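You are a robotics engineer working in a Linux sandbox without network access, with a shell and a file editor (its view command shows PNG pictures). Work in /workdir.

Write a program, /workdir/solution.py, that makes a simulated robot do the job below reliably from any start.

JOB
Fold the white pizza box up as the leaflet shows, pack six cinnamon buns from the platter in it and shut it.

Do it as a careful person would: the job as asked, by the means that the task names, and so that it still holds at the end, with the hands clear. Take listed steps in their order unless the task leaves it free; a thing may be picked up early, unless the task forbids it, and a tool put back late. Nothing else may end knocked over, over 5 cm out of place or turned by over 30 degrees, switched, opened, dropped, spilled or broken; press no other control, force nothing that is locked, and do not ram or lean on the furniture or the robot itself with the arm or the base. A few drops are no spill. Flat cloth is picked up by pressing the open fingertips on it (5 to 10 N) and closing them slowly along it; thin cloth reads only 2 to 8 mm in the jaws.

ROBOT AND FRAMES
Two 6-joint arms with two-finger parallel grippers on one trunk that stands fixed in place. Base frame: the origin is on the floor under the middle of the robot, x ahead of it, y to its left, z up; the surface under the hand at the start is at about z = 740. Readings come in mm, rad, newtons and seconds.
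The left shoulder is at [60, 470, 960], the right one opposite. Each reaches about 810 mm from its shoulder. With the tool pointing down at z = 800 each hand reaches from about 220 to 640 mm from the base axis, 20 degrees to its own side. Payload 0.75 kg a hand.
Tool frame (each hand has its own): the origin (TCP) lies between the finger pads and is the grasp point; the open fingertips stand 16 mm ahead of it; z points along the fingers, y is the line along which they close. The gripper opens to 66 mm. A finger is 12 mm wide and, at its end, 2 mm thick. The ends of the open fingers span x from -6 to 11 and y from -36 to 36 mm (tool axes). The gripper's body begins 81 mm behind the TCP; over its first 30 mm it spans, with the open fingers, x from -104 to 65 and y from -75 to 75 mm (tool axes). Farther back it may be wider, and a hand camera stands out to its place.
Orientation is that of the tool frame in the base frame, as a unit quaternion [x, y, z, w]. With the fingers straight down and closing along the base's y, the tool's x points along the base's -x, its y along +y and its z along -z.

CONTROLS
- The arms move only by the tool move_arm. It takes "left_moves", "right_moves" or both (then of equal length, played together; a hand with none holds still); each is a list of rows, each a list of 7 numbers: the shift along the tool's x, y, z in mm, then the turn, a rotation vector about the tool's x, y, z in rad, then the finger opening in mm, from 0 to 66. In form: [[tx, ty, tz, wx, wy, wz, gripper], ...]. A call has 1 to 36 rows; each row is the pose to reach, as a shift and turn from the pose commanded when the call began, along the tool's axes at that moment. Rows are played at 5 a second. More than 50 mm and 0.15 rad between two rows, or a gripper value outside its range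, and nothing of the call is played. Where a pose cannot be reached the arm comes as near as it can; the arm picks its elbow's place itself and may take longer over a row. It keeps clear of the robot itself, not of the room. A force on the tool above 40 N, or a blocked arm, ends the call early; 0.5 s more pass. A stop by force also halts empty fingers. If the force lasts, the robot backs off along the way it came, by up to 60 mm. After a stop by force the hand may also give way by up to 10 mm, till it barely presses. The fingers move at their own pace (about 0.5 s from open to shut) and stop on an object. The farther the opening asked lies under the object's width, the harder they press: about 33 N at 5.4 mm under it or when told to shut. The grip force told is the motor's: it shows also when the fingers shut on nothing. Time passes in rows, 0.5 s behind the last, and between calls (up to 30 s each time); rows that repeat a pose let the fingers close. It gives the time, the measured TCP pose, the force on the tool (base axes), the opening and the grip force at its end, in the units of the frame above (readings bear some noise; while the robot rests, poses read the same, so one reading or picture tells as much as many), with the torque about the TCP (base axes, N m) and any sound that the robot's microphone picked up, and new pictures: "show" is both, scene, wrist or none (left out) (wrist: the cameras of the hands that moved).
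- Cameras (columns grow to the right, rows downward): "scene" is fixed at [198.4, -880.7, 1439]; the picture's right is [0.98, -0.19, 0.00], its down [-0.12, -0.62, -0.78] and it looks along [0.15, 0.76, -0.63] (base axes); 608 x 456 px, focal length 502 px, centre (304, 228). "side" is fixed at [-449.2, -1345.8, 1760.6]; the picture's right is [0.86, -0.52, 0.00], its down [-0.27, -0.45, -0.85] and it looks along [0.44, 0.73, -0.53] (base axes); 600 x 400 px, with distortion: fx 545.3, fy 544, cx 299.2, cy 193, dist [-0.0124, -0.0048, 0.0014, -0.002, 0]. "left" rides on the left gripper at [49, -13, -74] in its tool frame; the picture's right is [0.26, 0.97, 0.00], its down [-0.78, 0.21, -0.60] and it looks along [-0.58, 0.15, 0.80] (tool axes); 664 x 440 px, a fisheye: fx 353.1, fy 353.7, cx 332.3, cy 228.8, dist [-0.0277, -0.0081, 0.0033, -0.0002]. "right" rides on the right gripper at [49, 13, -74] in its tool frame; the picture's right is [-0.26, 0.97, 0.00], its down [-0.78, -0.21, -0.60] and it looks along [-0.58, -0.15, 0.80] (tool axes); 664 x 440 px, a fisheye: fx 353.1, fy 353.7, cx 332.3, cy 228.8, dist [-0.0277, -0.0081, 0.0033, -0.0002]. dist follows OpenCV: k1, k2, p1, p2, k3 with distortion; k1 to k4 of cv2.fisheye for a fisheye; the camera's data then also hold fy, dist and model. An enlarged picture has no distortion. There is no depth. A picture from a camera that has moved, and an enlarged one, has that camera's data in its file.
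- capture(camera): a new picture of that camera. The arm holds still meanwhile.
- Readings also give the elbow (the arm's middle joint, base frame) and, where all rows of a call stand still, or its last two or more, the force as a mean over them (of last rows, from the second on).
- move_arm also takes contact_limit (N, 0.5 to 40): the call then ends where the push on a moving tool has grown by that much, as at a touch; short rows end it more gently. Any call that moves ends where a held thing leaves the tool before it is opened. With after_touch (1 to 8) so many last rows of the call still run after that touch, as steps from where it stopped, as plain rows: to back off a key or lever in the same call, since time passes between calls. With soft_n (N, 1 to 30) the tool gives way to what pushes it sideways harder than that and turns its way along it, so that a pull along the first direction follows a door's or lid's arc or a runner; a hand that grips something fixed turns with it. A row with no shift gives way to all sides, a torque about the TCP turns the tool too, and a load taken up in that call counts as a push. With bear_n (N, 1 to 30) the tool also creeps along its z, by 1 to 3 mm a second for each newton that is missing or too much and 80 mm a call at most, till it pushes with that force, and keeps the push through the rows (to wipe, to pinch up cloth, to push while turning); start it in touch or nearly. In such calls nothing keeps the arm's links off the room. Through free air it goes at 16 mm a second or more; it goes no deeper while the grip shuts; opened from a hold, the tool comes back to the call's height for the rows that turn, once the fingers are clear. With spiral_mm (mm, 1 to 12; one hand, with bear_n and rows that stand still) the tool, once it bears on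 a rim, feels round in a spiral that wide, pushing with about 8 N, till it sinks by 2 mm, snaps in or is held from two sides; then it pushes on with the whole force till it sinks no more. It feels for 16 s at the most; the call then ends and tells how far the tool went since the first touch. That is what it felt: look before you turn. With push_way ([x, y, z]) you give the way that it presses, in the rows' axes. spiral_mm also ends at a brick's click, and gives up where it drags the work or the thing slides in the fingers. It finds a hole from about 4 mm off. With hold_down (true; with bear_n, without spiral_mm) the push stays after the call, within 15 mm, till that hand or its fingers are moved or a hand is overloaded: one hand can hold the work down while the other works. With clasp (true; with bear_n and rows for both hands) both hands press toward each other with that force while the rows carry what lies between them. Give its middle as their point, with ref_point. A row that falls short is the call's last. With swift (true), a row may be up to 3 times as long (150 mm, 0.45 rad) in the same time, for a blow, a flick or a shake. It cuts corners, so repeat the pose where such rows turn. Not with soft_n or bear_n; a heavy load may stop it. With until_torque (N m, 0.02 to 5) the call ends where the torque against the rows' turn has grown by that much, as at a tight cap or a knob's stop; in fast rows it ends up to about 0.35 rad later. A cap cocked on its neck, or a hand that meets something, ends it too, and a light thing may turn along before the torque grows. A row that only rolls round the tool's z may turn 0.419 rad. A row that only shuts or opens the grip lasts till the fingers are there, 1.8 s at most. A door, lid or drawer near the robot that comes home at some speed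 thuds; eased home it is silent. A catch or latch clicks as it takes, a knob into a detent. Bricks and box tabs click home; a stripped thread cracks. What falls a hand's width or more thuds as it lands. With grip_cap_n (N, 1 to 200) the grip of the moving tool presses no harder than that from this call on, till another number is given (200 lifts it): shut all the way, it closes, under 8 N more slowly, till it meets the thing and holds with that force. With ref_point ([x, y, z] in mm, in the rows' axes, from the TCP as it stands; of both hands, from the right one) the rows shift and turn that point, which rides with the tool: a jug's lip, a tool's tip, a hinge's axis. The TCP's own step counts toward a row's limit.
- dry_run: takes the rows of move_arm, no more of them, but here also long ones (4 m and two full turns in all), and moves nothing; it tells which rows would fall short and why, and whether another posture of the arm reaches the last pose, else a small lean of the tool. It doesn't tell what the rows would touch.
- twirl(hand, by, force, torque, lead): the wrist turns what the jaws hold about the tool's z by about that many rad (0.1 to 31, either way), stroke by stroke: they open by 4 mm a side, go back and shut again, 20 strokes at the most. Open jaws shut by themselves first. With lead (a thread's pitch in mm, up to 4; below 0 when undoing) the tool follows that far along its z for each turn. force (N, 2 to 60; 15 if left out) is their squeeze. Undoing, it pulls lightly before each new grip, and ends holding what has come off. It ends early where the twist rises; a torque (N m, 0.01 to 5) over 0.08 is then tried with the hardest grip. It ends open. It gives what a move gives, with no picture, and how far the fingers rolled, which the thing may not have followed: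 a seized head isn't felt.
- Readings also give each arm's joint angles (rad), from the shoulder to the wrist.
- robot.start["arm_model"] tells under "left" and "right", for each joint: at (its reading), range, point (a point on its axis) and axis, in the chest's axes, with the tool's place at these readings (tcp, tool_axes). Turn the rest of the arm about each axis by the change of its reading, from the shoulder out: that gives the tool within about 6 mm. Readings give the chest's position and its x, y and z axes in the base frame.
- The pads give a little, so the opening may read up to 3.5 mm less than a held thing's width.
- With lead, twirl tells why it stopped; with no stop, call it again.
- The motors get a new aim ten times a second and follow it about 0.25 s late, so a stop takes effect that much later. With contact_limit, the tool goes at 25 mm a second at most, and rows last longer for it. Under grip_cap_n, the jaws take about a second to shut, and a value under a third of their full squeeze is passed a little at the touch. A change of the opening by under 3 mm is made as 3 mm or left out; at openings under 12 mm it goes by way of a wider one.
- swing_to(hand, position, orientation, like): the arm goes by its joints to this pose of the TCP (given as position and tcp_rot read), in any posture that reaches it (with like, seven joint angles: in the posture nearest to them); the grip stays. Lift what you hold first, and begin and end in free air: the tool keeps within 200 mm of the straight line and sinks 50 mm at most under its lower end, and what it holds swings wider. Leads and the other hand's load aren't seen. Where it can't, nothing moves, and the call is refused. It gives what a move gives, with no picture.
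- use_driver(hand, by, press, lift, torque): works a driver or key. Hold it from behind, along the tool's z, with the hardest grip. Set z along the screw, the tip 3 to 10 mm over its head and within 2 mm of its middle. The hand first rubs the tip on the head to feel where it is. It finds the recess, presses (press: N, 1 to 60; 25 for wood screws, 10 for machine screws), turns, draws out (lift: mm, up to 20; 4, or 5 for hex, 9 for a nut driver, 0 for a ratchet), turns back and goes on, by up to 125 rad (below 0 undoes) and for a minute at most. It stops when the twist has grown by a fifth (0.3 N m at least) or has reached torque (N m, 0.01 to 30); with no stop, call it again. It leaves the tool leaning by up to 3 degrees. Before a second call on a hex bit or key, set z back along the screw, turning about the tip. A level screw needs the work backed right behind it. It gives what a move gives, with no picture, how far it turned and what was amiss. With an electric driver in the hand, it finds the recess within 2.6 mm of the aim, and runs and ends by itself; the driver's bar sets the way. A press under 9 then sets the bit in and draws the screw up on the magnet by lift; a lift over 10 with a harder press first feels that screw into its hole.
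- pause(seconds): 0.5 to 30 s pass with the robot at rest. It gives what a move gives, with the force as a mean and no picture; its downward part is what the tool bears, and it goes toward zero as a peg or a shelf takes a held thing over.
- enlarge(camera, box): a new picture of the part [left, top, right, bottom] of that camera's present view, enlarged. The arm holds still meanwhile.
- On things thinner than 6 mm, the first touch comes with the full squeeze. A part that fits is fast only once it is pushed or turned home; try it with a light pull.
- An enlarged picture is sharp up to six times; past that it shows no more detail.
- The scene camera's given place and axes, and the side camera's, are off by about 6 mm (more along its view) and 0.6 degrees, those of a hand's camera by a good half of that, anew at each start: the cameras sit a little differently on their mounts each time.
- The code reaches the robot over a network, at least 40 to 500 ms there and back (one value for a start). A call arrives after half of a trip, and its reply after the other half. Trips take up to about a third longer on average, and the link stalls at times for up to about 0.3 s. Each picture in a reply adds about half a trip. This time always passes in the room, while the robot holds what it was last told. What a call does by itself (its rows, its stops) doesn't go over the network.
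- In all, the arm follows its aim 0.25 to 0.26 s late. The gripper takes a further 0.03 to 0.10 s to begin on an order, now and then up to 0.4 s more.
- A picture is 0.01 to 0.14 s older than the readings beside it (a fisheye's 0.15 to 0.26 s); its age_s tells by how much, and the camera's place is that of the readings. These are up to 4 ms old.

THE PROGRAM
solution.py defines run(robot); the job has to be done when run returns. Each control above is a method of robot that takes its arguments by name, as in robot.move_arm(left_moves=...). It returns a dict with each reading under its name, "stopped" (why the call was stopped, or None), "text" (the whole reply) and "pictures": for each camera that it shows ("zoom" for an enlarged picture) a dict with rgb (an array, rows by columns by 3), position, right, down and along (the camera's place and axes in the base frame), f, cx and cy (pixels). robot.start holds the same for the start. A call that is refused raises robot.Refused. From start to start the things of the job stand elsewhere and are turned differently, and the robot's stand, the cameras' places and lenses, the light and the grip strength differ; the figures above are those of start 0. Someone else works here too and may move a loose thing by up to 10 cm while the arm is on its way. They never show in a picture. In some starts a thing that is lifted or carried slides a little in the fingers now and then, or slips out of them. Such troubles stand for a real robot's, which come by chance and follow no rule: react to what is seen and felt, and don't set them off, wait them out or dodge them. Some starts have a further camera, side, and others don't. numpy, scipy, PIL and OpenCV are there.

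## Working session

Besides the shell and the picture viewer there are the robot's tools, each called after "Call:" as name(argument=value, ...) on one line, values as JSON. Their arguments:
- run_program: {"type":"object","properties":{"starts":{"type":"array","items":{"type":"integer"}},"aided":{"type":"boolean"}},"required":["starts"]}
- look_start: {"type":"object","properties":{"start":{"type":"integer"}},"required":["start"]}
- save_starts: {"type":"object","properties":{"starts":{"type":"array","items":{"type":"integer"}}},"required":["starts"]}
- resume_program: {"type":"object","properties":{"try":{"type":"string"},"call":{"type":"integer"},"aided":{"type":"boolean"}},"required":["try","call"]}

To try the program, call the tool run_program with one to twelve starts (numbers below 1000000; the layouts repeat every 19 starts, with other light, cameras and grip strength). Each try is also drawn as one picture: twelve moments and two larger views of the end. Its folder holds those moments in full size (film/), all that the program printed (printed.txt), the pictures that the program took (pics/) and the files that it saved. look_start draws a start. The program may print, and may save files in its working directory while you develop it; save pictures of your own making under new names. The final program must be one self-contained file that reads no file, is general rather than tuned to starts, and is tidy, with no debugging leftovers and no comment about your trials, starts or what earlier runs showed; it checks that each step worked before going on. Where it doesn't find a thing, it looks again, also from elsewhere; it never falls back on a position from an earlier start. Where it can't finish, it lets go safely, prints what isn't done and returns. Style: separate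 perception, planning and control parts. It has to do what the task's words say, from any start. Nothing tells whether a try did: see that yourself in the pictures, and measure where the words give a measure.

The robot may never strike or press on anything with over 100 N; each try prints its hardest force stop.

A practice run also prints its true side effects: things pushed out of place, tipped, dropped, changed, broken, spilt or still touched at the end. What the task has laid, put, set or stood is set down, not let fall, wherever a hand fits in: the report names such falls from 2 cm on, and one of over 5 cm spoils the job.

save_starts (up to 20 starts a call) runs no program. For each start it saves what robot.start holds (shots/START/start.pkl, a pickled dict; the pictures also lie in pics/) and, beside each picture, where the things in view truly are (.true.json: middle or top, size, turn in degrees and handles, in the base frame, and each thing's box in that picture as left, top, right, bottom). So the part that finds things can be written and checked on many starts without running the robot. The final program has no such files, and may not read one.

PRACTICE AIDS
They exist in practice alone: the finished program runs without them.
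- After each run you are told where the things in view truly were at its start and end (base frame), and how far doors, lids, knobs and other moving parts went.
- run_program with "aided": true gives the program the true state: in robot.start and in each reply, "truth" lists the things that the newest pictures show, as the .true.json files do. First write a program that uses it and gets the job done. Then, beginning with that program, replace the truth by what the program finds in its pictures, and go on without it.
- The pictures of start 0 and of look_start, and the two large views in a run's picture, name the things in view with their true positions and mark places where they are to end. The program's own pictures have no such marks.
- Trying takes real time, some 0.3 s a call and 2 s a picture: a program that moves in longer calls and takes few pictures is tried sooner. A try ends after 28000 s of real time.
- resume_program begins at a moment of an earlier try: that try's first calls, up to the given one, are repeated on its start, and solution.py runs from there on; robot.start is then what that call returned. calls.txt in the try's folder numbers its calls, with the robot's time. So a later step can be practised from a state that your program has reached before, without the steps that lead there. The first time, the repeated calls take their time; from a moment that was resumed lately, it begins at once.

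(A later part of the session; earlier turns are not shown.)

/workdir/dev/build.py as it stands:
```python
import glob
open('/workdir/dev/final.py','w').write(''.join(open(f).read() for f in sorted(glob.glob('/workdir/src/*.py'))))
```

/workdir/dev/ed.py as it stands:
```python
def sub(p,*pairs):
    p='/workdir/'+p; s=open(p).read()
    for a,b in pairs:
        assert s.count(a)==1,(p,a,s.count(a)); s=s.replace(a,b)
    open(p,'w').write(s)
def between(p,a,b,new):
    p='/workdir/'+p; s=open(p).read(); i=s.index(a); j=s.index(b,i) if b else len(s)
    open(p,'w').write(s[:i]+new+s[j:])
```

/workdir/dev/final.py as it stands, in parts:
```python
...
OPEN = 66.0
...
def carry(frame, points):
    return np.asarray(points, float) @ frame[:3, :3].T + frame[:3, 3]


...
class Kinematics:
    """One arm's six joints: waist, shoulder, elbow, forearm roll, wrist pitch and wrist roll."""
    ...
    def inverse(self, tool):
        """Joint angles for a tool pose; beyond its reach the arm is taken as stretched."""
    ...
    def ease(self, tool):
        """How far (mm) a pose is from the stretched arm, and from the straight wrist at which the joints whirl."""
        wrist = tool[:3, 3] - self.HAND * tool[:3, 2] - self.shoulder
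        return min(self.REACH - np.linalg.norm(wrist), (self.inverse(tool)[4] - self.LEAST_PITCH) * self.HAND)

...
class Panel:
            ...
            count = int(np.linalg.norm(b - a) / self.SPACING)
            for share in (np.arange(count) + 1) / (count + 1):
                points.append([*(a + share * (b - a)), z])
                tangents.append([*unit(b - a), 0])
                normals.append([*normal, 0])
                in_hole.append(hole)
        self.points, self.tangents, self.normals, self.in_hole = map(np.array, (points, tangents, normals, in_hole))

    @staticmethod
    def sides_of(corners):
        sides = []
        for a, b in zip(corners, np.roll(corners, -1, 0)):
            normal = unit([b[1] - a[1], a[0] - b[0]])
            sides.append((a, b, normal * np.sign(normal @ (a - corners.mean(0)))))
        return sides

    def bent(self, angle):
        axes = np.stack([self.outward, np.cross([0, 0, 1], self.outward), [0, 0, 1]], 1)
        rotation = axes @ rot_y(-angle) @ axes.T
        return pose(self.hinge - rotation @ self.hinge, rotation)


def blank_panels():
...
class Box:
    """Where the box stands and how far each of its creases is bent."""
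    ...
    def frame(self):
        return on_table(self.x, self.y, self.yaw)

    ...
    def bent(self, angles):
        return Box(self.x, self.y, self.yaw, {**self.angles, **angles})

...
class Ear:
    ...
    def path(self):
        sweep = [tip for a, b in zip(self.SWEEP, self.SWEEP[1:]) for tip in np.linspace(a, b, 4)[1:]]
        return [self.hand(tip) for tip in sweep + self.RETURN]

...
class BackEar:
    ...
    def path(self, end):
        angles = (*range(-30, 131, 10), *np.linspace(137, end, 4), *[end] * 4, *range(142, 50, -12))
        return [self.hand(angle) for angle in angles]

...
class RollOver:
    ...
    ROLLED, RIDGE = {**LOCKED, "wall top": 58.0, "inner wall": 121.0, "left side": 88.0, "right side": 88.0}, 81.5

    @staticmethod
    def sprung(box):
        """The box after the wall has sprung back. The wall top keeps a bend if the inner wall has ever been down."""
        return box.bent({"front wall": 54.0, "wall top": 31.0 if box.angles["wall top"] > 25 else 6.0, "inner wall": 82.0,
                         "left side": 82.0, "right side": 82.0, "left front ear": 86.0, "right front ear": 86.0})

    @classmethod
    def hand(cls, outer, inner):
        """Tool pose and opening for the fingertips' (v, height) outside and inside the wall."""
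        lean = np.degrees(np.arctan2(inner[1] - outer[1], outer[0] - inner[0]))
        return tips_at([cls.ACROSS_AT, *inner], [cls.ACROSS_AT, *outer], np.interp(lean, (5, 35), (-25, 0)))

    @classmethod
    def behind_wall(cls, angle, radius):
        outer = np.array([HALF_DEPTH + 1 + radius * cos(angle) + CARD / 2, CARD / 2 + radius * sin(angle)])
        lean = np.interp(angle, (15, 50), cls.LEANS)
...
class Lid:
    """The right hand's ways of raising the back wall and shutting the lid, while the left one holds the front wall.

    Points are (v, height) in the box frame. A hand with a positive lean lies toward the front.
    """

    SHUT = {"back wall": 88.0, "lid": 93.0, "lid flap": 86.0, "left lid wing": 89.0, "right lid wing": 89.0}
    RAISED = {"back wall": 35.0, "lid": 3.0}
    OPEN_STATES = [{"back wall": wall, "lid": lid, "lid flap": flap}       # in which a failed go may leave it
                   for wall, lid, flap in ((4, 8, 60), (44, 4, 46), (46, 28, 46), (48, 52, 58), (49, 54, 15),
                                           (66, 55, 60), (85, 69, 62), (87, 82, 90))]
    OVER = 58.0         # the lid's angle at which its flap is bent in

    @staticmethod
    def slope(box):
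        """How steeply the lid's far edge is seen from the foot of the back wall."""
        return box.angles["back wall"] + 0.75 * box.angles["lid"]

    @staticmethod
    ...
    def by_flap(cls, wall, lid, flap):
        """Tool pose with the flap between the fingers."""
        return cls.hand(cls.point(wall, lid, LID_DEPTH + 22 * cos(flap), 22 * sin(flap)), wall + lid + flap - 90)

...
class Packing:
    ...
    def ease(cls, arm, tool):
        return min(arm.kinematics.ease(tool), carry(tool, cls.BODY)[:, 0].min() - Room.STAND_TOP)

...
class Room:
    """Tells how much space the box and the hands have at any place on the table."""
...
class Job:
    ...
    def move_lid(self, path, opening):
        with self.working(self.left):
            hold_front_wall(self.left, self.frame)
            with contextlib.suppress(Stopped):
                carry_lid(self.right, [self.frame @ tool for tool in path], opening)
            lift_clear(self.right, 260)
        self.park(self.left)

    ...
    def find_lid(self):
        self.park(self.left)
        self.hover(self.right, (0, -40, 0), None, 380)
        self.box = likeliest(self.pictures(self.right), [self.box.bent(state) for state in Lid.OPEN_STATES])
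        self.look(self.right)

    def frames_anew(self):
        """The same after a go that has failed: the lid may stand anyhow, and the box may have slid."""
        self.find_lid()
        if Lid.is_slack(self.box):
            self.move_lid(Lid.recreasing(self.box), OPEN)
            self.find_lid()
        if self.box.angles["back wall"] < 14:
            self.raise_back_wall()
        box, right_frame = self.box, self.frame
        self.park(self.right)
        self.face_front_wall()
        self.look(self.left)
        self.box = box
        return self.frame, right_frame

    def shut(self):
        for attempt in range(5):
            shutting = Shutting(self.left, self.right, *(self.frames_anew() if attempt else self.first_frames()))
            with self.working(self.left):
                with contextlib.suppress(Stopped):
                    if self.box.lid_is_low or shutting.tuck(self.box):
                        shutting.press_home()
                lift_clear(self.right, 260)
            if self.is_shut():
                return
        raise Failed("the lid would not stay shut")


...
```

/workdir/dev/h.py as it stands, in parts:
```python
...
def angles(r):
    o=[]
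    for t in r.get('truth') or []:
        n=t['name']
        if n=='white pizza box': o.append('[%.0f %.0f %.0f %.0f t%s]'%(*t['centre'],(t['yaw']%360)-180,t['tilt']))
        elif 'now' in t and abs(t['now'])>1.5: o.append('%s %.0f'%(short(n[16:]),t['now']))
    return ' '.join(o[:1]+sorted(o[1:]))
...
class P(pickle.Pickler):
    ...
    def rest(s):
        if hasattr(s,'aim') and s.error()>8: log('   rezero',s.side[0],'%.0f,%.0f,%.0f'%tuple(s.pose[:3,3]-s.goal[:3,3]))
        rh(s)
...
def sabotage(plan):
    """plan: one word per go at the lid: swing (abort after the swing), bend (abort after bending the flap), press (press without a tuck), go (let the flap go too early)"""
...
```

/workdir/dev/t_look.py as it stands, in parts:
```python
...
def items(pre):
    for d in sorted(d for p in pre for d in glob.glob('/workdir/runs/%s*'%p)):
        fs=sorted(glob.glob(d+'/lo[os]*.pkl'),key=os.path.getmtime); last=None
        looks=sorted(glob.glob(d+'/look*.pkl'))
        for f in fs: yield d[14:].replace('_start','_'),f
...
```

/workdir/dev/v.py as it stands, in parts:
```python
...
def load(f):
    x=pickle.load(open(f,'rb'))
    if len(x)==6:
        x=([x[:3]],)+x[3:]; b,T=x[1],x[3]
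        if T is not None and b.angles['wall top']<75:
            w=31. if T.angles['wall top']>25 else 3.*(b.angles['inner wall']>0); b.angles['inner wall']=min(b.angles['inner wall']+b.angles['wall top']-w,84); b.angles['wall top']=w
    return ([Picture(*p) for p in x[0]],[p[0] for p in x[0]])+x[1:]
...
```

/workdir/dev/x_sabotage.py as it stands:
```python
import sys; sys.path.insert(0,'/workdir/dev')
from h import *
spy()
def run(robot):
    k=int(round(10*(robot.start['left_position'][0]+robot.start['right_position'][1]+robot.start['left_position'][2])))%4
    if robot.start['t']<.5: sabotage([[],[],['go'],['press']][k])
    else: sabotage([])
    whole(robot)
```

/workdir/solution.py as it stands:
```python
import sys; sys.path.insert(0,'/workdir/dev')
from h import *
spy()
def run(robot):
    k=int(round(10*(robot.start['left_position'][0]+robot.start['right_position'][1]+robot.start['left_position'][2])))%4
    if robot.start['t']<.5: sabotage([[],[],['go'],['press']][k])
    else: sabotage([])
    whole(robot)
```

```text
start 220: the program ran to its end; ended at 2244 s after 1224 calls; force stops 7, the hardest at 55 N; side effects: none; picture: runs/111_start220/film.png
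truly, at the start (base frame, mm): white pizza box middle [358.0, -183.0, 741.0], turned -164.0 degrees; cinnamon bun middle [266.0, 183.0, 762.0], turned 91.0 degrees; white pizza box inside top [358.0, -185.0, 743.0], turned -164.0 degrees; cinnamon bun middle [351.0, 184.0, 762.0], turned -135.0 degrees; cinnamon bun middle [438.0, 102.0, 762.0], turned 66.0 degrees; cinnamon bun middle [353.0, 100.0, 762.0], turned -68.0 degrees; cinnamon bun middle [268.0, 99.0, 762.0], turned 158.0 degrees; cinnamon bun middle [436.0, 186.0, 762.0], turned -1.0 degrees; white pizza box left side middle [481.0, -149.0, 741.0], turned to 0.0 degrees (shut 90.0, open 0.0); white pizza box front wall middle [327.0, -74.0, 741.0], turned to -0.0 degrees (shut 90.0, open 0.0); white pizza box back wall middle [388.0, -293.0, 741.0], turned to -0.0 degrees (shut 90.0, open 0.0); white pizza box wall top middle [319.0, -46.0, 741.0], turned to -0.0 degrees (shut 90.0, open 0.0); white pizza box left front ear middle [451.0, -41.0, 741.0], turned to -0.0 degrees (shut 90.0, open 0.0); platter middle [352.0, 142.0, 745.0], turned -89.0 degrees; white pizza box left back ear middle [511.0, -257.0, 741.0], turned to 0.0 degrees (shut 90.0, open 0.0); white pizza box inner wall middle [311.0, -17.0, 741.0], turned to -0.0 degrees (shut 90.0, open 0.0)
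truly, at the end (base frame, mm): white pizza box middle [327.0, -61.0, 741.0], turned -169.0 degrees; cinnamon bun middle [393.0, -92.0, 755.0], turned 153.0 degrees; white pizza box inside top [327.0, -63.0, 743.0], turned -169.0 degrees; cinnamon bun middle [275.0, -109.0, 755.0], turned -154.0 degrees; cinnamon bun middle [334.0, -99.0, 755.0], turned -146.0 degrees; cinnamon bun middle [377.0, -28.0, 755.0], turned 33.0 degrees; cinnamon bun middle [261.0, -50.0, 755.0], turned -95.0 degrees; cinnamon bun middle [322.0, -35.0, 755.0], turned 75.0 degrees; white pizza box lid flap middle [370.0, -279.0, 909.0], turned to 59.1 degrees (shut 90.0, open 0.0); white pizza box wall top middle [310.0, 21.0, 795.0], turned to 83.4 degrees (shut 90.0, open 0.0); white pizza box inner wall middle [311.0, 17.0, 769.0], turned to 95.8 degrees (shut 90.0, open 0.0); white pizza box front wall middle [310.0, 24.0, 768.0], turned to 89.5 degrees (shut 90.0, open 0.0); white pizza box lid middle [362.0, -242.0, 822.0], turned to 39.6 degrees (shut 90.0, open 0.0); white pizza box left lid wing middle [456.0, -209.0, 837.0], turned to 87.2 degrees (shut 90.0, open 0.0); white pizza box left front ear middle [382.0, 35.0, 769.0], turned to 89.6 degrees (shut 90.0, open 0.0); white pizza box right front ear middle [239.0, 7.0, 769.0], turned to 89.6 degrees (shut 90.0, open 0.0)
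truly, parts that move: white pizza box left side turns from 90 (shut) to 0 (open) degrees: 0 at the start, 0 to 145 on the way, 89 at the end; white pizza box front wall turns from 90 (shut) to 0 (open) degrees: -0 at the start, -0.1 to 91.1 on the way, 89.5 at the end; white pizza box back wall turns from 90 (shut) to 0 (open) degrees: -0 at the start, -0.3 to 90.5 on the way, 1.3 at the end; white pizza box wall top turns from 90 (shut) to 0 (open) degrees: -0 at the start, -0.4 to 83.4 on the way, 83.4 at the end; white pizza box left front ear turns from 90 (shut) to 0 (open) degrees: -0 at the start, -25.6 to 95.3 on the way, 89.6 at the end; white pizza box left back ear turns from 90 (shut) to 0 (open) degrees: 0 at the start, -25.8 to 90.1 on the way, 88.3 at the end; white pizza box inner wall turns from 90 (shut) to 0 (open) degrees: -0 at the start, -0 to 152.6 on the way, 95.8 at the end; white pizza box right side turns from 90 (shut) to 0 (open) degrees: 0 at the start, 0 to 138.3 on the way, 89 at the end

start 221: the program ran to its end; ended at 1522 s after 1005 calls; force stops 3, the hardest at 46 N; side effects: none; picture: runs/111_start221/film.png
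truly, at the start (base frame, mm): white pizza box middle [437.0, -230.0, 741.0], turned -178.0 degrees; cinnamon bun middle [392.0, 38.0, 762.0], turned 165.0 degrees; white pizza box inside top [437.0, -231.0, 743.0], turned -178.0 degrees; cinnamon bun middle [561.0, 63.0, 762.0], turned 73.0 degrees; cinnamon bun middle [477.0, 50.0, 762.0], turned -61.0 degrees; cinnamon bun middle [548.0, 146.0, 762.0], turned 6.0 degrees; cinnamon bun middle [380.0, 121.0, 762.0], turned 98.0 degrees; cinnamon bun middle [464.0, 133.0, 762.0], turned -128.0 degrees; white pizza box right front ear middle [305.0, -122.0, 741.0], turned to -0.0 degrees (shut 90.0, open 0.0); white pizza box right side middle [309.0, -234.0, 741.0], turned to 0.0 degrees (shut 90.0, open 0.0); white pizza box front wall middle [433.0, -116.0, 741.0], turned to -0.0 degrees (shut 90.0, open 0.0); white pizza box wall top middle [432.0, -86.0, 741.0], turned to -0.0 degrees (shut 90.0, open 0.0); white pizza box inner wall middle [431.0, -57.0, 741.0], turned to -0.0 degrees (shut 90.0, open 0.0); platter middle [470.0, 92.0, 745.0], turned -82.0 degrees; white pizza box right back ear middle [314.0, -347.0, 741.0], turned to 0.0 degrees (shut 90.0, open 0.0); white pizza box back wall middle [441.0, -343.0, 741.0], turned to -0.0 degrees (shut 90.0, open 0.0)
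truly, at the end (base frame, mm): white pizza box middle [311.0, -97.0, 741.0], turned -180.0 degrees; cinnamon bun middle [371.0, -138.0, 755.0], turned 133.0 degrees; white pizza box inside top [311.0, -98.0, 743.0], turned -180.0 degrees; cinnamon bun middle [251.0, -133.0, 755.0], turned 155.0 degrees; cinnamon bun middle [313.0, -135.0, 755.0], turned 172.0 degrees; cinnamon bun middle [369.0, -72.0, 755.0], turned -21.0 degrees; cinnamon bun middle [251.0, -71.0, 755.0], turned -140.0 degrees; cinnamon bun middle [309.0, -72.0, 755.0], turned 66.0 degrees; white pizza box wall top middle [310.0, -13.0, 795.0], turned to 84.1 degrees (shut 90.0, open 0.0); platter middle [470.0, 93.0, 745.0], turned -82.0 degrees; white pizza box front wall middle [310.0, -10.0, 768.0], turned to 89.5 degrees (shut 90.0, open 0.0); white pizza box inner wall middle [310.0, -17.0, 769.0], turned to 95.1 degrees (shut 90.0, open 0.0); white pizza box left front ear middle [383.0, -13.0, 768.0], turned to 89.6 degrees (shut 90.0, open 0.0); white pizza box lid flap middle [310.0, -21.0, 770.0], turned to 86.9 degrees (shut 90.0, open 0.0); white pizza box right front ear middle [238.0, -14.0, 768.0], turned to 89.6 degrees (shut 90.0, open 0.0); white pizza box lid middle [311.0, -104.0, 793.0], turned to 92.9 degrees (shut 90.0, open 0.0)
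truly, parts that move: white pizza box right front ear turns from 90 (shut) to 0 (open) degrees: -0 at the start, -16.2 to 99.4 on the way, 89.6 at the end; white pizza box right side turns from 90 (shut) to 0 (open) degrees: 0 at the start, 0 to 141.9 on the way, 89 at the end; white pizza box front wall turns from 90 (shut) to 0 (open) degrees: -0 at the start, -0.1 to 91 on the way, 89.5 at the end; white pizza box wall top turns from 90 (shut) to 0 (open) degrees: -0 at the start, -0.7 to 85.4 on the way, 84.1 at the end; white pizza box inner wall turns from 90 (shut) to 0 (open) degrees: -0 at the start, -0 to 153.3 on the way, 95.1 at the end; white pizza box right back ear turns from 90 (shut) to 0 (open) degrees: 0 at the start, -16.4 to 90.1 on the way, 89.6 at the end; white pizza box back wall turns from 90 (shut) to 0 (open) degrees: -0 at the start, -0.1 to 90.5 on the way, 87.8 at the end; white pizza box left side turns from 90 (shut) to 0 (open) degrees: 0 at the start, 0 to 142.7 on the way, 89 at the end

start 222: the program ran to its end; ended at 2561 s after 1257 calls; force stops 6, the hardest at 57 N; side effects: none; picture: runs/111_start222/film.png
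truly, at the start (base frame, mm): white pizza box middle [374.0, -222.0, 741.0], turned -180.0 degrees; cinnamon bun middle [458.0, 181.0, 762.0], turned -6.0 degrees; white pizza box inside top [374.0, -223.0, 743.0], turned -180.0 degrees; cinnamon bun middle [288.0, 195.0, 762.0], turned 86.0 degrees; cinnamon bun middle [366.0, 104.0, 762.0], turned -73.0 degrees; cinnamon bun middle [451.0, 98.0, 762.0], turned 61.0 degrees; cinnamon bun middle [282.0, 111.0, 762.0], turned 153.0 degrees; cinnamon bun middle [373.0, 188.0, 762.0], turned -140.0 degrees; white pizza box front wall middle [374.0, -108.0, 741.0], turned to -0.0 degrees (shut 90.0, open 0.0); white pizza box wall top middle [374.0, -78.0, 741.0], turned to -0.0 degrees (shut 90.0, open 0.0); white pizza box right front ear middle [246.0, -109.0, 741.0], turned to -0.0 degrees (shut 90.0, open 0.0); white pizza box inner wall middle [374.0, -49.0, 741.0], turned to -0.0 degrees (shut 90.0, open 0.0); white pizza box right side middle [246.0, -222.0, 741.0], turned to 0.0 degrees (shut 90.0, open 0.0); platter middle [370.0, 146.0, 745.0], turned -94.0 degrees; white pizza box left front ear middle [502.0, -109.0, 741.0], turned to -0.0 degrees (shut 90.0, open 0.0); white pizza box left side middle [503.0, -222.0, 741.0], turned to 0.0 degrees (shut 90.0, open 0.0)
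truly, at the end (base frame, mm): white pizza box middle [332.0, -64.0, 741.0], turned -165.0 degrees; cinnamon bun middle [401.0, -89.0, 755.0], turned 151.0 degrees; white pizza box inside top [333.0, -66.0, 743.0], turned -165.0 degrees; cinnamon bun middle [284.0, -117.0, 755.0], turned 135.0 degrees; cinnamon bun middle [345.0, -102.0, 755.0], turned -99.0 degrees; cinnamon bun middle [388.0, -26.0, 755.0], turned -44.0 degrees; cinnamon bun middle [271.0, -56.0, 755.0], turned -61.0 degrees; cinnamon bun middle [325.0, -40.0, 755.0], turned 72.0 degrees; white pizza box wall top middle [311.0, 16.0, 795.0], turned to 88.7 degrees (shut 90.0, open 0.0); white pizza box lid flap middle [395.0, -295.0, 895.0], turned to 63.2 degrees (shut 90.0, open 0.0); white pizza box inner wall middle [312.0, 13.0, 769.0], turned to 90.5 degrees (shut 90.0, open 0.0); white pizza box front wall middle [310.0, 20.0, 768.0], turned to 89.5 degrees (shut 90.0, open 0.0); white pizza box left front ear middle [381.0, 35.0, 768.0], turned to 89.6 degrees (shut 90.0, open 0.0); white pizza box left lid wing middle [472.0, -213.0, 829.0], turned to 93.8 degrees (shut 90.0, open 0.0); white pizza box right front ear middle [241.0, -2.0, 768.0], turned to 89.6 degrees (shut 90.0, open 0.0); white pizza box lid middle [383.0, -250.0, 813.0], turned to 36.9 degrees (shut 90.0, open 0.0)
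truly, parts that move: white pizza box front wall turns from 90 (shut) to 0 (open) degrees: -0 at the start, -0.1 to 92.1 on the way, 89.5 at the end; white pizza box wall top turns from 90 (shut) to 0 (open) degrees: -0 at the start, -0.6 to 90.1 on the way, 88.7 at the end; white pizza box right front ear turns from 90 (shut) to 0 (open) degrees: -0 at the start, -10.6 to 98.1 on the way, 89.6 at the end; white pizza box inner wall turns from 90 (shut) to 0 (open) degrees: -0 at the start, -0 to 153.5 on the way, 90.5 at the end; white pizza box right side turns from 90 (shut) to 0 (open) degrees: 0 at the start, 0 to 139.6 on the way, 89.4 at the end; white pizza box left front ear turns from 90 (shut) to 0 (open) degrees: -0 at the start, -16.8 to 98.1 on the way, 89.6 at the end; white pizza box left side turns from 90 (shut) to 0 (open) degrees: 0 at the start, 0 to 142.6 on the way, 89.3 at the end; white pizza box back wall turns from 90 (shut) to 0 (open) degrees: -0 at the start, -0.1 to 90.5 on the way, 13.8 at the end

start 223: the program ran to its end; ended at 2108 s after 1270 calls; force stops 5, the hardest at 42 N; side effects: none; picture: runs/111_start223/film.png
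truly, at the start (base frame, mm): white pizza box middle [373.0, -169.0, 741.0], turned 176.0 degrees; cinnamon bun middle [266.0, 77.0, 762.0], turned 173.0 degrees; white pizza box inside top [372.0, -170.0, 743.0], turned 176.0 degrees; cinnamon bun middle [429.0, 124.0, 762.0], turned 81.0 degrees; cinnamon bun middle [347.0, 100.0, 762.0], turned -53.0 degrees; cinnamon bun middle [324.0, 181.0, 762.0], turned -120.0 degrees; cinnamon bun middle [405.0, 205.0, 762.0], turned 14.0 degrees; cinnamon bun middle [242.0, 157.0, 762.0], turned 106.0 degrees; platter middle [335.0, 141.0, 745.0], turned -74.0 degrees; white pizza box front wall middle [380.0, -56.0, 741.0], turned to -0.0 degrees (shut 90.0, open 0.0); white pizza box wall top middle [382.0, -26.0, 741.0], turned to -0.0 degrees (shut 90.0, open 0.0); white pizza box inner wall middle [384.0, 3.0, 741.0], turned to -0.0 degrees (shut 90.0, open 0.0); white pizza box right front ear middle [252.0, -48.0, 741.0], turned to -0.0 degrees (shut 90.0, open 0.0); white pizza box right side middle [245.0, -160.0, 741.0], turned to 0.0 degrees (shut 90.0, open 0.0); white pizza box left front ear middle [508.0, -65.0, 741.0], turned to -0.0 degrees (shut 90.0, open 0.0); white pizza box left side middle [500.0, -177.0, 741.0], turned to 0.0 degrees (shut 90.0, open 0.0)
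truly, at the end (base frame, mm): white pizza box middle [338.0, -56.0, 741.0], turned -161.0 degrees; cinnamon bun middle [411.0, -74.0, 755.0], turned -145.0 degrees; white pizza box inside top [339.0, -57.0, 743.0], turned -161.0 degrees; cinnamon bun middle [295.0, -117.0, 755.0], turned -102.0 degrees; cinnamon bun middle [353.0, -93.0, 755.0], turned 55.0 degrees; cinnamon bun middle [384.0, -10.0, 755.0], turned -90.0 degrees; cinnamon bun middle [273.0, -55.0, 755.0], turned -71.0 degrees; cinnamon bun middle [332.0, -28.0, 755.0], turned 112.0 degrees; white pizza box lid flap middle [405.0, -250.0, 923.0], turned to 46.7 degrees (shut 90.0, open 0.0); white pizza box wall top middle [311.0, 23.0, 795.0], turned to 90.0 degrees (shut 90.0, open 0.0); white pizza box inner wall middle [312.0, 20.0, 768.0], turned to 89.2 degrees (shut 90.0, open 0.0); white pizza box front wall middle [310.0, 27.0, 768.0], turned to 89.5 degrees (shut 90.0, open 0.0); white pizza box left front ear middle [379.0, 47.0, 768.0], turned to 89.6 degrees (shut 90.0, open 0.0); white pizza box lid middle [395.0, -221.0, 830.0], turned to 45.0 degrees (shut 90.0, open 0.0); white pizza box left lid wing middle [481.0, -174.0, 842.0], turned to 92.6 degrees (shut 90.0, open 0.0); white pizza box right lid wing middle [299.0, -237.0, 842.0], turned to 91.2 degrees (shut 90.0, open 0.0)
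truly, parts that move: white pizza box front wall turns from 90 (shut) to 0 (open) degrees: -0 at the start, -0.1 to 91.5 on the way, 89.5 at the end; white pizza box wall top turns from 90 (shut) to 0 (open) degrees: -0 at the start, -0.5 to 91.3 on the way, 90 at the end; white pizza box inner wall turns from 90 (shut) to 0 (open) degrees: -0 at the start, -0 to 152.6 on the way, 89.2 at the end; white pizza box right front ear turns from 90 (shut) to 0 (open) degrees: -0 at the start, -14.3 to 94.9 on the way, 89.6 at the end; white pizza box right side turns from 90 (shut) to 0 (open) degrees: 0 at the start, 0 to 141.5 on the way, 89.4 at the end; white pizza box left front ear turns from 90 (shut) to 0 (open) degrees: -0 at the start, -10.6 to 97.2 on the way, 89.6 at the end; white pizza box left side turns from 90 (shut) to 0 (open) degrees: 0 at the start, 0 to 139.9 on the way, 89.4 at the end; white pizza box back wall turns from 90 (shut) to 0 (open) degrees: -0 at the start, -0.6 to 90.5 on the way, 16.8 at the end

start 224: the program ran to its end; ended at 1641 s after 1054 calls; force stops 4, the hardest at 47 N; side effects: none; picture: runs/111_start224/film.png
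truly, at the start (base frame, mm): white pizza box middle [472.0, -254.0, 741.0], turned 180.0 degrees; cinnamon bun middle [544.0, 149.0, 762.0], turned 7.0 degrees; white pizza box inside top [472.0, -255.0, 743.0], turned 180.0 degrees; cinnamon bun middle [460.0, 136.0, 762.0], turned -127.0 degrees; cinnamon bun middle [376.0, 123.0, 762.0], turned 99.0 degrees; cinnamon bun middle [473.0, 53.0, 762.0], turned -60.0 degrees; cinnamon bun middle [389.0, 40.0, 762.0], turned 166.0 degrees; cinnamon bun middle [557.0, 66.0, 762.0], turned 74.0 degrees; platter middle [466.0, 94.0, 745.0], turned -81.0 degrees; white pizza box right side middle [344.0, -253.0, 741.0], turned to 0.0 degrees (shut 90.0, open 0.0); white pizza box right front ear middle [345.0, -141.0, 741.0], turned to -0.0 degrees (shut 90.0, open 0.0); white pizza box front wall middle [473.0, -140.0, 741.0], turned to -0.0 degrees (shut 90.0, open 0.0); white pizza box wall top middle [473.0, -111.0, 741.0], turned to -0.0 degrees (shut 90.0, open 0.0); white pizza box inner wall middle [473.0, -81.0, 741.0], turned to -0.0 degrees (shut 90.0, open 0.0); white pizza box right back ear middle [344.0, -366.0, 741.0], turned to 0.0 degrees (shut 90.0, open 0.0); white pizza box back wall middle [472.0, -367.0, 741.0], turned to -0.0 degrees (shut 90.0, open 0.0)
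truly, at the end (base frame, mm): white pizza box middle [307.0, -101.0, 741.0], turned -176.0 degrees; white pizza box inside top [307.0, -102.0, 743.0], turned -176.0 degrees; cinnamon bun middle [251.0, -145.0, 755.0], turned 157.0 degrees; cinnamon bun middle [307.0, -139.0, 755.0], turned 177.0 degrees; cinnamon bun middle [362.0, -71.0, 755.0], turned -16.0 degrees; cinnamon bun middle [246.0, -83.0, 755.0], turned -136.0 degrees; cinnamon bun middle [302.0, -76.0, 755.0], turned 70.0 degrees; white pizza box wall top middle [301.0, -17.0, 795.0], turned to 81.6 degrees (shut 90.0, open 0.0); platter middle [466.0, 95.0, 745.0], turned -81.0 degrees; white pizza box left front ear middle [374.0, -12.0, 768.0], turned to 89.6 degrees (shut 90.0, open 0.0); white pizza box front wall middle [301.0, -14.0, 768.0], turned to 89.5 degrees (shut 90.0, open 0.0); white pizza box inner wall middle [302.0, -21.0, 769.0], turned to 97.5 degrees (shut 90.0, open 0.0); white pizza box lid flap middle [302.0, -25.0, 772.0], turned to 88.4 degrees (shut 90.0, open 0.0); white pizza box right front ear middle [229.0, -22.0, 768.0], turned to 89.6 degrees (shut 90.0, open 0.0); white pizza box lid middle [308.0, -107.0, 794.0], turned to 91.5 degrees (shut 90.0, open 0.0); white pizza box left lid wing middle [405.0, -97.0, 774.0], turned to 88.3 degrees (shut 90.0, open 0.0)
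truly, parts that move: white pizza box right side turns from 90 (shut) to 0 (open) degrees: 0 at the start, 0 to 142.1 on the way, 88.9 at the end; white pizza box right front ear turns from 90 (shut) to 0 (open) degrees: -0 at the start, -15.7 to 104 on the way, 89.6 at the end; white pizza box front wall turns from 90 (shut) to 0 (open) degrees: -0 at the start, -0.1 to 93.4 on the way, 89.5 at the end; white pizza box wall top turns from 90 (shut) to 0 (open) degrees: -0 at the start, -0.6 to 83.3 on the way, 81.6 at the end; white pizza box inner wall turns from 90 (shut) to 0 (open) degrees: -0 at the start, -0 to 150.4 on the way, 97.5 at the end; white pizza box right back ear turns from 90 (shut) to 0 (open) degrees: 0 at the start, -15.7 to 90 on the way, 89.4 at the end; white pizza box back wall turns from 90 (shut) to 0 (open) degrees: -0 at the start, -0.1 to 90.5 on the way, 88.6 at the end; white pizza box left side turns from 90 (shut) to 0 (open) degrees: 0 at the start, 0 to 140.7 on the way, 88.9 at the end

start 225: the program ran to its end; ended at 1797 s after 1126 calls; force stops 3, the hardest at 46 N; side effects: none; picture: runs/111_start225/film.png
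truly, at the start (base frame, mm): white pizza box middle [428.0, -155.0, 741.0], turned -165.0 degrees; cinnamon bun middle [543.0, 98.0, 762.0], turned 61.0 degrees; white pizza box inside top [428.0, -157.0, 743.0], turned -165.0 degrees; cinnamon bun middle [549.0, 182.0, 762.0], turned -6.0 degrees; cinnamon bun middle [379.0, 193.0, 762.0], turned 86.0 degrees; cinnamon bun middle [464.0, 188.0, 762.0], turned -140.0 degrees; cinnamon bun middle [403.0, -67.0, 755.0], turned 157.0 degrees; cinnamon bun middle [459.0, 104.0, 762.0], turned -73.0 degrees; white pizza box right side middle [304.0, -189.0, 741.0], turned to 0.0 degrees (shut 90.0, open 0.0); platter middle [461.0, 146.0, 745.0], turned -94.0 degrees; white pizza box back wall middle [457.0, -265.0, 741.0], turned to -0.0 degrees (shut 90.0, open 0.0); white pizza box right back ear middle [333.0, -297.0, 741.0], turned to 0.0 degrees (shut 90.0, open 0.0); white pizza box front wall middle [399.0, -46.0, 741.0], turned to 0.0 degrees (shut 90.0, open 0.0); white pizza box right front ear middle [275.0, -80.0, 741.0], turned to 0.0 degrees (shut 90.0, open 0.0); white pizza box wall top middle [391.0, -17.0, 741.0], turned to 0.0 degrees (shut 90.0, open 0.0); white pizza box inner wall middle [383.0, 11.0, 741.0], turned to -0.0 degrees (shut 90.0, open 0.0)
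truly, at the end (base frame, mm): white pizza box middle [315.0, -90.0, 741.0], turned -172.0 degrees; cinnamon bun middle [264.0, -136.0, 755.0], turned 47.0 degrees; white pizza box inside top [316.0, -92.0, 743.0], turned -172.0 degrees; cinnamon bun middle [378.0, -122.0, 755.0], turned 119.0 degrees; cinnamon bun middle [318.0, -129.0, 755.0], turned -128.0 degrees; cinnamon bun middle [369.0, -55.0, 755.0], turned -67.0 degrees; cinnamon bun middle [252.0, -75.0, 755.0], turned -87.0 degrees; cinnamon bun middle [311.0, -65.0, 755.0], turned 63.0 degrees; white pizza box wall top middle [303.0, -8.0, 795.0], turned to 83.4 degrees (shut 90.0, open 0.0); platter middle [461.0, 146.0, 745.0], turned -94.0 degrees; white pizza box left front ear middle [375.0, 3.0, 768.0], turned to 89.6 degrees (shut 90.0, open 0.0); white pizza box front wall middle [303.0, -4.0, 768.0], turned to 89.5 degrees (shut 90.0, open 0.0); white pizza box inner wall middle [304.0, -11.0, 769.0], turned to 95.8 degrees (shut 90.0, open 0.0); white pizza box lid flap middle [305.0, -16.0, 771.0], turned to 87.1 degrees (shut 90.0, open 0.0); white pizza box right front ear middle [232.0, -18.0, 768.0], turned to 89.6 degrees (shut 90.0, open 0.0); white pizza box lid middle [316.0, -97.0, 794.0], turned to 92.7 degrees (shut 90.0, open 0.0)
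truly, parts that move: white pizza box right side turns from 90 (shut) to 0 (open) degrees: 0 at the start, 0 to 140.4 on the way, 89.1 at the end; white pizza box back wall turns from 90 (shut) to 0 (open) degrees: -0 at the start, -0.8 to 90.5 on the way, 87.6 at the end; white pizza box right back ear turns from 90 (shut) to 0 (open) degrees: 0 at the start, -11.6 to 90 on the way, 89.3 at the end; white pizza box front wall turns from 90 (shut) to 0 (open) degrees: 0 at the start, -0.1 to 91.7 on the way, 89.5 at the end; white pizza box right front ear turns from 90 (shut) to 0 (open) degrees: 0 at the start, -11.7 to 97 on the way, 89.6 at the end; white pizza box wall top turns from 90 (shut) to 0 (open) degrees: 0 at the start, -0.4 to 84.7 on the way, 83.4 at the end; white pizza box inner wall turns from 90 (shut) to 0 (open) degrees: -0 at the start, -0 to 148.9 on the way, 95.8 at the end; white pizza box left side turns from 90 (shut) to 0 (open) degrees: 0 at the start, 0 to 143.4 on the way, 89.2 at the end
```

```bash
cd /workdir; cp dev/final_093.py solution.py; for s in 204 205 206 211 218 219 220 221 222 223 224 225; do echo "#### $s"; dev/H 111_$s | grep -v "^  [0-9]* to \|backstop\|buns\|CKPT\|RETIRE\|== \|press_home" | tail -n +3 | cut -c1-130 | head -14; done
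```

```text
#### 204
-- go go [314 -95 1] lf 42 
  tuck True [313 -91 1] bw 88 l 75 lf 61 
   LOST 1149
is_shut False 24+0 [314 -92 1] l 49 lf 52 
likeliest 1155 d-1,1 50/48 48/49 55/52
  raised r t1931 e-0,-2,-1 F-6,-10,-2 g 36.3 0.0 [314 -92 1] lf 58 
likeliest 1178 d-1,1 20/16 26/38 42/58
look 1180 r t1945 [313 -89 2] d-0,2,-0 l 27/38 lf 42/58
look 1185 l t1968 [313 -89 2] d1,2,-0 lf 47/58
-- go None [313 -89 2] lf 58 
  . 1191 r t1981 F-1,-1,0 g 11.0 0.1 stopped in row 4 (right hand): the force on the tool passed its limit at 48 N (the readings a
   LOST 1198
is_shut False 19+27 [312 -80 3] l 39 lf 58 
likeliest 1208 d-0,1 18/15 27/39 44/58
#### 205
-- go press [308 -104 5] lf 41 
is_shut False 23+0 [312 -110 4] l 54 lf 13 
likeliest 1075 d4,-3 50/49 53/54 13/13
  raised r t1685 e1,-1,-2 F-7,-11,-3 g 35.4 0.0 [312 -111 5] lf 47 
likeliest 1097 d4,-3 20/16 32/42 43/47
-- go None [311 -106 5] lf 47 
  tuck True [314 -103 4] bw 90 l 86 lf 40 
is_shut False 17+41 [314 -104 4] l 51 lf 46 
likeliest 1150 d5,-3 51/50 51/51 46/46
  raised r t1840 e-1,-1,0 F-7,-11,-3 g 36.6 0.0 [314 -104 4] lf 50 
likeliest 1174 d5,-2 21/17 30/41 42/50
look 1181 l t1877 [313 -101 5] d7,-2,-0 
-- go None [313 -101 5] lf 50 
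  . 1192 r t1898 F2,0,4 g 56.4 0.2 stopped in row 2 (right hand): the force on the tool passed its limit at 40 N (the readings are
#### 206
-- go press [316 -91 1] lf 43 
   LOST 1003
is_shut False 23+0 [318 -96 1] l 54 
likeliest 1009 d3,1 50/49 50/54 11/1
look 1011 r t1546 [318 -96 1] d2,1,-0  lf 11/1 rbe 91/87
  raised r t1585 e0,-0,0 F-6,-11,-4 g 35.6 0.0 [318 -96 1] lf 49 
likeliest 1031 d3,2 15/16 13/42 59/49
look 1033 r t1598 [316 -93 2] d3,2,-1 l 13/42 lf 58/49 rlw 80/89 llw 81/89
look 1038 l t1619 [316 -93 2] d6,2,-1   lf 59/49
-- go None [316 -93 2] lf 49 
  . 1045 r t1636 F6,3,-3 g 65.9 0.0 stopped in row 22 (right hand): the force on the tool passed its limit at 42 N (the readings a
   LOST 1052
is_shut False 15+13 [327 -84 8] l 44 lf 49 
likeliest 1062 d3,2 22/17 30/44 42/49
#### 211
-- go press [329 -85 17] lf 45 
is_shut False 23+-0 [334 -95 17] l 54 lf 18 
likeliest 990 d2,-3 50/49 51/54 13/18
  raised r t1650 e-0,-0,1 F-7,-12,-2 g 36.5 0.0 [334 -95 17] lf 48 
likeliest 1014 d1,-3 16/17 11/42 59/48
look 1016 r t1665 [332 -90 17] d1,-3,-0 l 9/42 lf 59/48 rlw 83/88
   LOST 1021
   miss l -1,3,8
look 1024 l t1692 [332 -90 17] d2,-4,-0 lf 59/48
-- go None [332 -90 17] lf 48 
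  . 1031 r t1711 F3,1,-4 g 65.9 0.0 stopped in row 23 (right hand): the force on the tool passed its limit at 42 N (the readings a
is_shut False 18+9 [331 -82 18] l 44 lf 48 
likeliest 1048 d1,-3 17/17 12/44 59/48
look 1050 r t1744 [331 -82 18] d1,-3,0 l 11/44 lf 58/48 rlw 78/88
#### 218
-- go go [322 -89 8] 
  tuck True [320 -84 8] bw 90 l 72 lf 67 
is_shut False 22+-1 [321 -85 8] l 49 lf 55 
likeliest 1064 d1,1 50/48 48/49 56/55
  raised r t1784 e-1,1,0 F-7,-11,-3 g 36.5 0.0 [321 -85 8] lf 57 
likeliest 1087 d1,0 19/16 26/37 42/57
look 1089 r t1798 [320 -81 9] d1,-0,0 l 26/37 lf 43/57
look 1094 l t1821 [320 -81 9] d2,0,0 lf 46/57
-- go None [320 -81 9] lf 57 
   miss r -0,-8,6
  . 1099 r t1832 F5,-0,-5 g 11.0 0.1 stopped in row 3 (right hand): the force on the tool passed its limit at 51 N (the readings a
is_shut False 19+26 [324 -69 12] l 37 lf 57 
likeliest 1116 d1,0 11/8 30/37 48/57
slide left side [324. -96.] 8
#### 219
-- go go [324 -73 0] lf 45 
  tuck True [323 -70 0] bw 90 l 77 lf 97 
is_shut True 90+83 [323 -70 0] bw 90 l 90 lf 90 
#### 220
-- go press [323 -86 4] lf 56 
   LOST 1053
is_shut False 24+1 [328 -94 4] l 53 lf 45 
likeliest 1059 d-1,-5 51/49 50/53 51/45
  raised r t1872 e-3,1,0 F-7,-11,-3 g 36.4 0.0 [328 -95 4] lf 58 
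likeliest 1081 d0,-4 20/17 28/41 42/58
look 1083 r t1887 [326 -91 5] d0,-4,-0 l 29/41 lf 44/58
look 1088 l t1913 [326 -91 5] d1,-4,-0   lf 49/58
-- go None [326 -91 5] lf 58 
  . 1099 r t1937 F0,0,2 g 55.6 0.1 stopped in row 2 (right hand): the force on the tool passed its limit at 42 N (the readings are
   rezero r 9,-3,-12
is_shut False 19+29 [326 -89 5] l 48 lf 59 
likeliest 1116 d1,-3 50/49 47/48 52/59
look 1118 r t1972 [326 -89 5] d0,-3,0 lf 52/59 rlw 65/91 rbe 91/86 lbe 92/88
#### 221
-- go None [310 -100 1] lf 40 
  tuck True [311 -97 0] bw 88 l 84 lf 93 
is_shut True 88+93 [311 -97 0] bw 88 l 93 lf 87 
#### 222
-- go go [329 -99 7] 
  tuck True [328 -95 7] bw 90 l 72 lf 65 
   LOST 1111
is_shut False 23+-1 [329 -96 7] l 49 lf 55 
likeliest 1117 d-4,-1 49/49 48/49 55/55
  raised r t2224 e1,2,2 F-7,-11,-3 g 36.3 0.0 [329 -96 7] lf 57 
likeliest 1140 d-4,-1 18/16 27/38 43/57
look 1142 r t2241 [327 -91 8] d-3,-2,-1 l 27/38 lf 43/57
look 1147 l t2268 [327 -91 8] d-3,-2,-1 lf 49/57
-- go None [327 -91 8] lf 57 
  . 1153 r t2284 F4,0,-7 g 11.1 0.0 stopped in row 5 (right hand): the force on the tool passed its limit at 41 N (the readings ar
is_shut False 18+27 [326 -87 8] l 39 lf 63 
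likeliest 1170 d-3,-2 17/17 29/39 46/63
look 1172 r t2320 [326 -87 8] d-3,-2,-0 l 29/39 lf 48/63 rlw 82/87
#### 223
-- go press [314 -90 1] lf 40 
is_shut False 23+-0 [318 -96 0] l 54 lf 2 
likeliest 1110 d0,0 51/49 53/54 0/2
  raised r t1776 e0,-1,1 F-6,-10,-2 g 35.5 0.0 [319 -97 0] lf 47 
likeliest 1132 d0,1 17/17 11/42 59/47
look 1134 r t1790 [318 -94 1] d0,1,0 l 11/42 lf 58/47 rlw 82/91 /92
   LOST 1139
   LOST 1142
   LOST 1142
   LOST 1142
look 1145 l t1825 [318 -94 1] d0,2,0 l 18/42 lf 56/47
-- go None [318 -94 1] l 42 lf 47 
  . 1152 r t1842 F5,3,-4 g 66.0 0.1 stopped in row 22 (right hand): the force on the tool passed its limit at 42 N (the readings a
   LOST 1159
#### 224
-- go None [308 -105 4] lf 42 
  tuck True [307 -101 4] bw 88 l 82 lf 94 
is_shut True 90+83 [307 -101 4] bw 89 l 92 lf 88 
#### 225
-- go press [310 -95 9] lf 43 
is_shut False 23+-0 [314 -102 8] l 54 lf 20 
likeliest 1057 d2,1 51/49 53/54 18/20
  raised r t1692 e-0,-1,0 F-6,-11,-2 g 35.5 0.1 [315 -102 8] lf 48 
likeliest 1079 d1,2 20/16 31/42 45/48
-- go None [314 -99 9] lf 48 
  tuck True [315 -90 8] bw 87 l 84 lf 92 
is_shut True 89+85 [315 -90 8] bw 88 l 93 lf 87 
```

```bash
cd /workdir && python3 - <<'E'
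import sys; sys.path.insert(0,'dev')
from ed import *
between('src/c_planning.py','''    @staticmethod
    def is_slack(''','''    @classmethod
    def from_behind(''','''    @staticmethod
    def needs_creasing(box, doubtful):
        """Whether a lid that has sprung open lies too low to get behind, or would give way before its flap does."""
        wall, lid, flap = (box.angles[name] for name in ("back wall", "lid", "lid flap"))
        return wall + lid < 114 and (doubtful or flap < 40 or wall < (14 if lid < 8 else 34))

    @classmethod
    def creasing(cls, box):
        """The flap's way to be bent anew, then to straighten the lid and raise the back wall, and to where it will rest."""
        wall, lid = box.angles["back wall"], box.angles["lid"]
        stages = ((wall, lid, min(box.angles["lid flap"] + 10, 126 - wall - lid)), (12, 10, 124), (90, 4, 36), (46, 36, 50))
        return [cls.by_flap(*angles) for leg in zip(stages, stages[1:]) for angles in np.linspace(*leg, 17)]

''')
sub('src/c_planning.py',('''((4, 8, 60), (44, 4, 46), (46, 28, 46), (48, 52, 58), (49, 54, 15),
                                           (66, 55, 60),''','''((4, 8, 60), (16, 41, 52), (44, 4, 46), (46, 32, 52), (48, 52, 58),
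                                           (49, 54, 15), (66, 55, 60),'''))
between('src/e_job.py','    def frames_anew(self):','        box, right_frame = self.box, self.frame','''    def frames_anew(self, failures):
        """The same after goes that have failed: the lid may stand anyhow, and the box may have slid."""
        self.find_lid()
        if Lid.needs_creasing(self.box, failures > 1):
            self.move_lid(Lid.creasing(self.box), OPEN)
            self.find_lid()
''')
sub('src/e_job.py',('self.frames_anew() if','self.frames_anew(attempt) if'))
sub('dev/x_sabotage.py',("    else: sabotage([])","    else: sabotage(['press'])"))
E
python3 dev/build.py; cat > /tmp/l1.py <<'E'
import sys,pickle,glob,time; sys.path.insert(0,'/workdir/dev')
from final import *
K=Kinematics('right')
for x,y,yaw in ((310,-90,0),(325,-86,16),(330,-60,-5),(330,-130,0)):
    b=Box(x,y,yaw).bent({'back wall':50,'lid':54,'lid flap':20}); p=[b.frame@t for t in Lid.creasing(b)]
    print([int(K.ease(t)) for t in p[::3]],int(min(carry(t,Room.HAND)[:,2].min() for t in p)-740), np.abs(np.diff([K.inverse(t) for t in p],axis=0)).max().round(2), np.ptp([K.inverse(t) for t in p],axis=0).round(2), np.max([K.inverse(t)[4] for t in p]).round(2))
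E
python3 /tmp/l1.py; cp dev/x_sabotage.py solution.py; grep "CKPT pack" runs/111_start{205,223,222}/log.txt | cut -c1-70; python3 -c "
import pickle; m=pickle.load(open('shots/0/start.pkl','rb'))['arm_model']['right']; print(m if not isinstance(m,dict) else {k:(v if k!='joints' else [j['range'] for j in v]) for k,v in m.items() if k=='joints'})" | cut -c1-400
```

```text
[55, 87, 122, 156, 185, 203, 203, 184, 153, 115, 75, 36, 44, 55, 66, 78, 89] 57 0.1 [0.22 0.27 0.93 0.26 0.59 0.18] 2.08
[53, 79, 107, 135, 157, 170, 170, 156, 132, 102, 69, 38, 44, 53, 62, 72, 81] 57 0.08 [0.29 0.2  0.77 0.37 0.55 0.24] 1.96
[19, 52, 88, 124, 154, 172, 172, 152, 120, 81, 39, 0, 7, 19, 31, 43, 54] 57 0.16 [0.17 0.38 1.18 0.19 0.68 0.2 ] 2.26
[77, 107, 141, 174, 201, 218, 218, 200, 170, 134, 96, 59, 66, 77, 87, 98, 109] 57 0.08 [0.26 0.22 0.82 0.31 0.56 0.2 ] 1.99
runs/111_start205/log.txt:CKPT pack call 1031 t1570 real 308 [308 -104
runs/111_start223/log.txt:CKPT pack call 1065 t1658 real 269 [314 -90 
runs/111_start222/log.txt:CKPT pack call 1067 t2072 real 325 [329 -99 
{}
```

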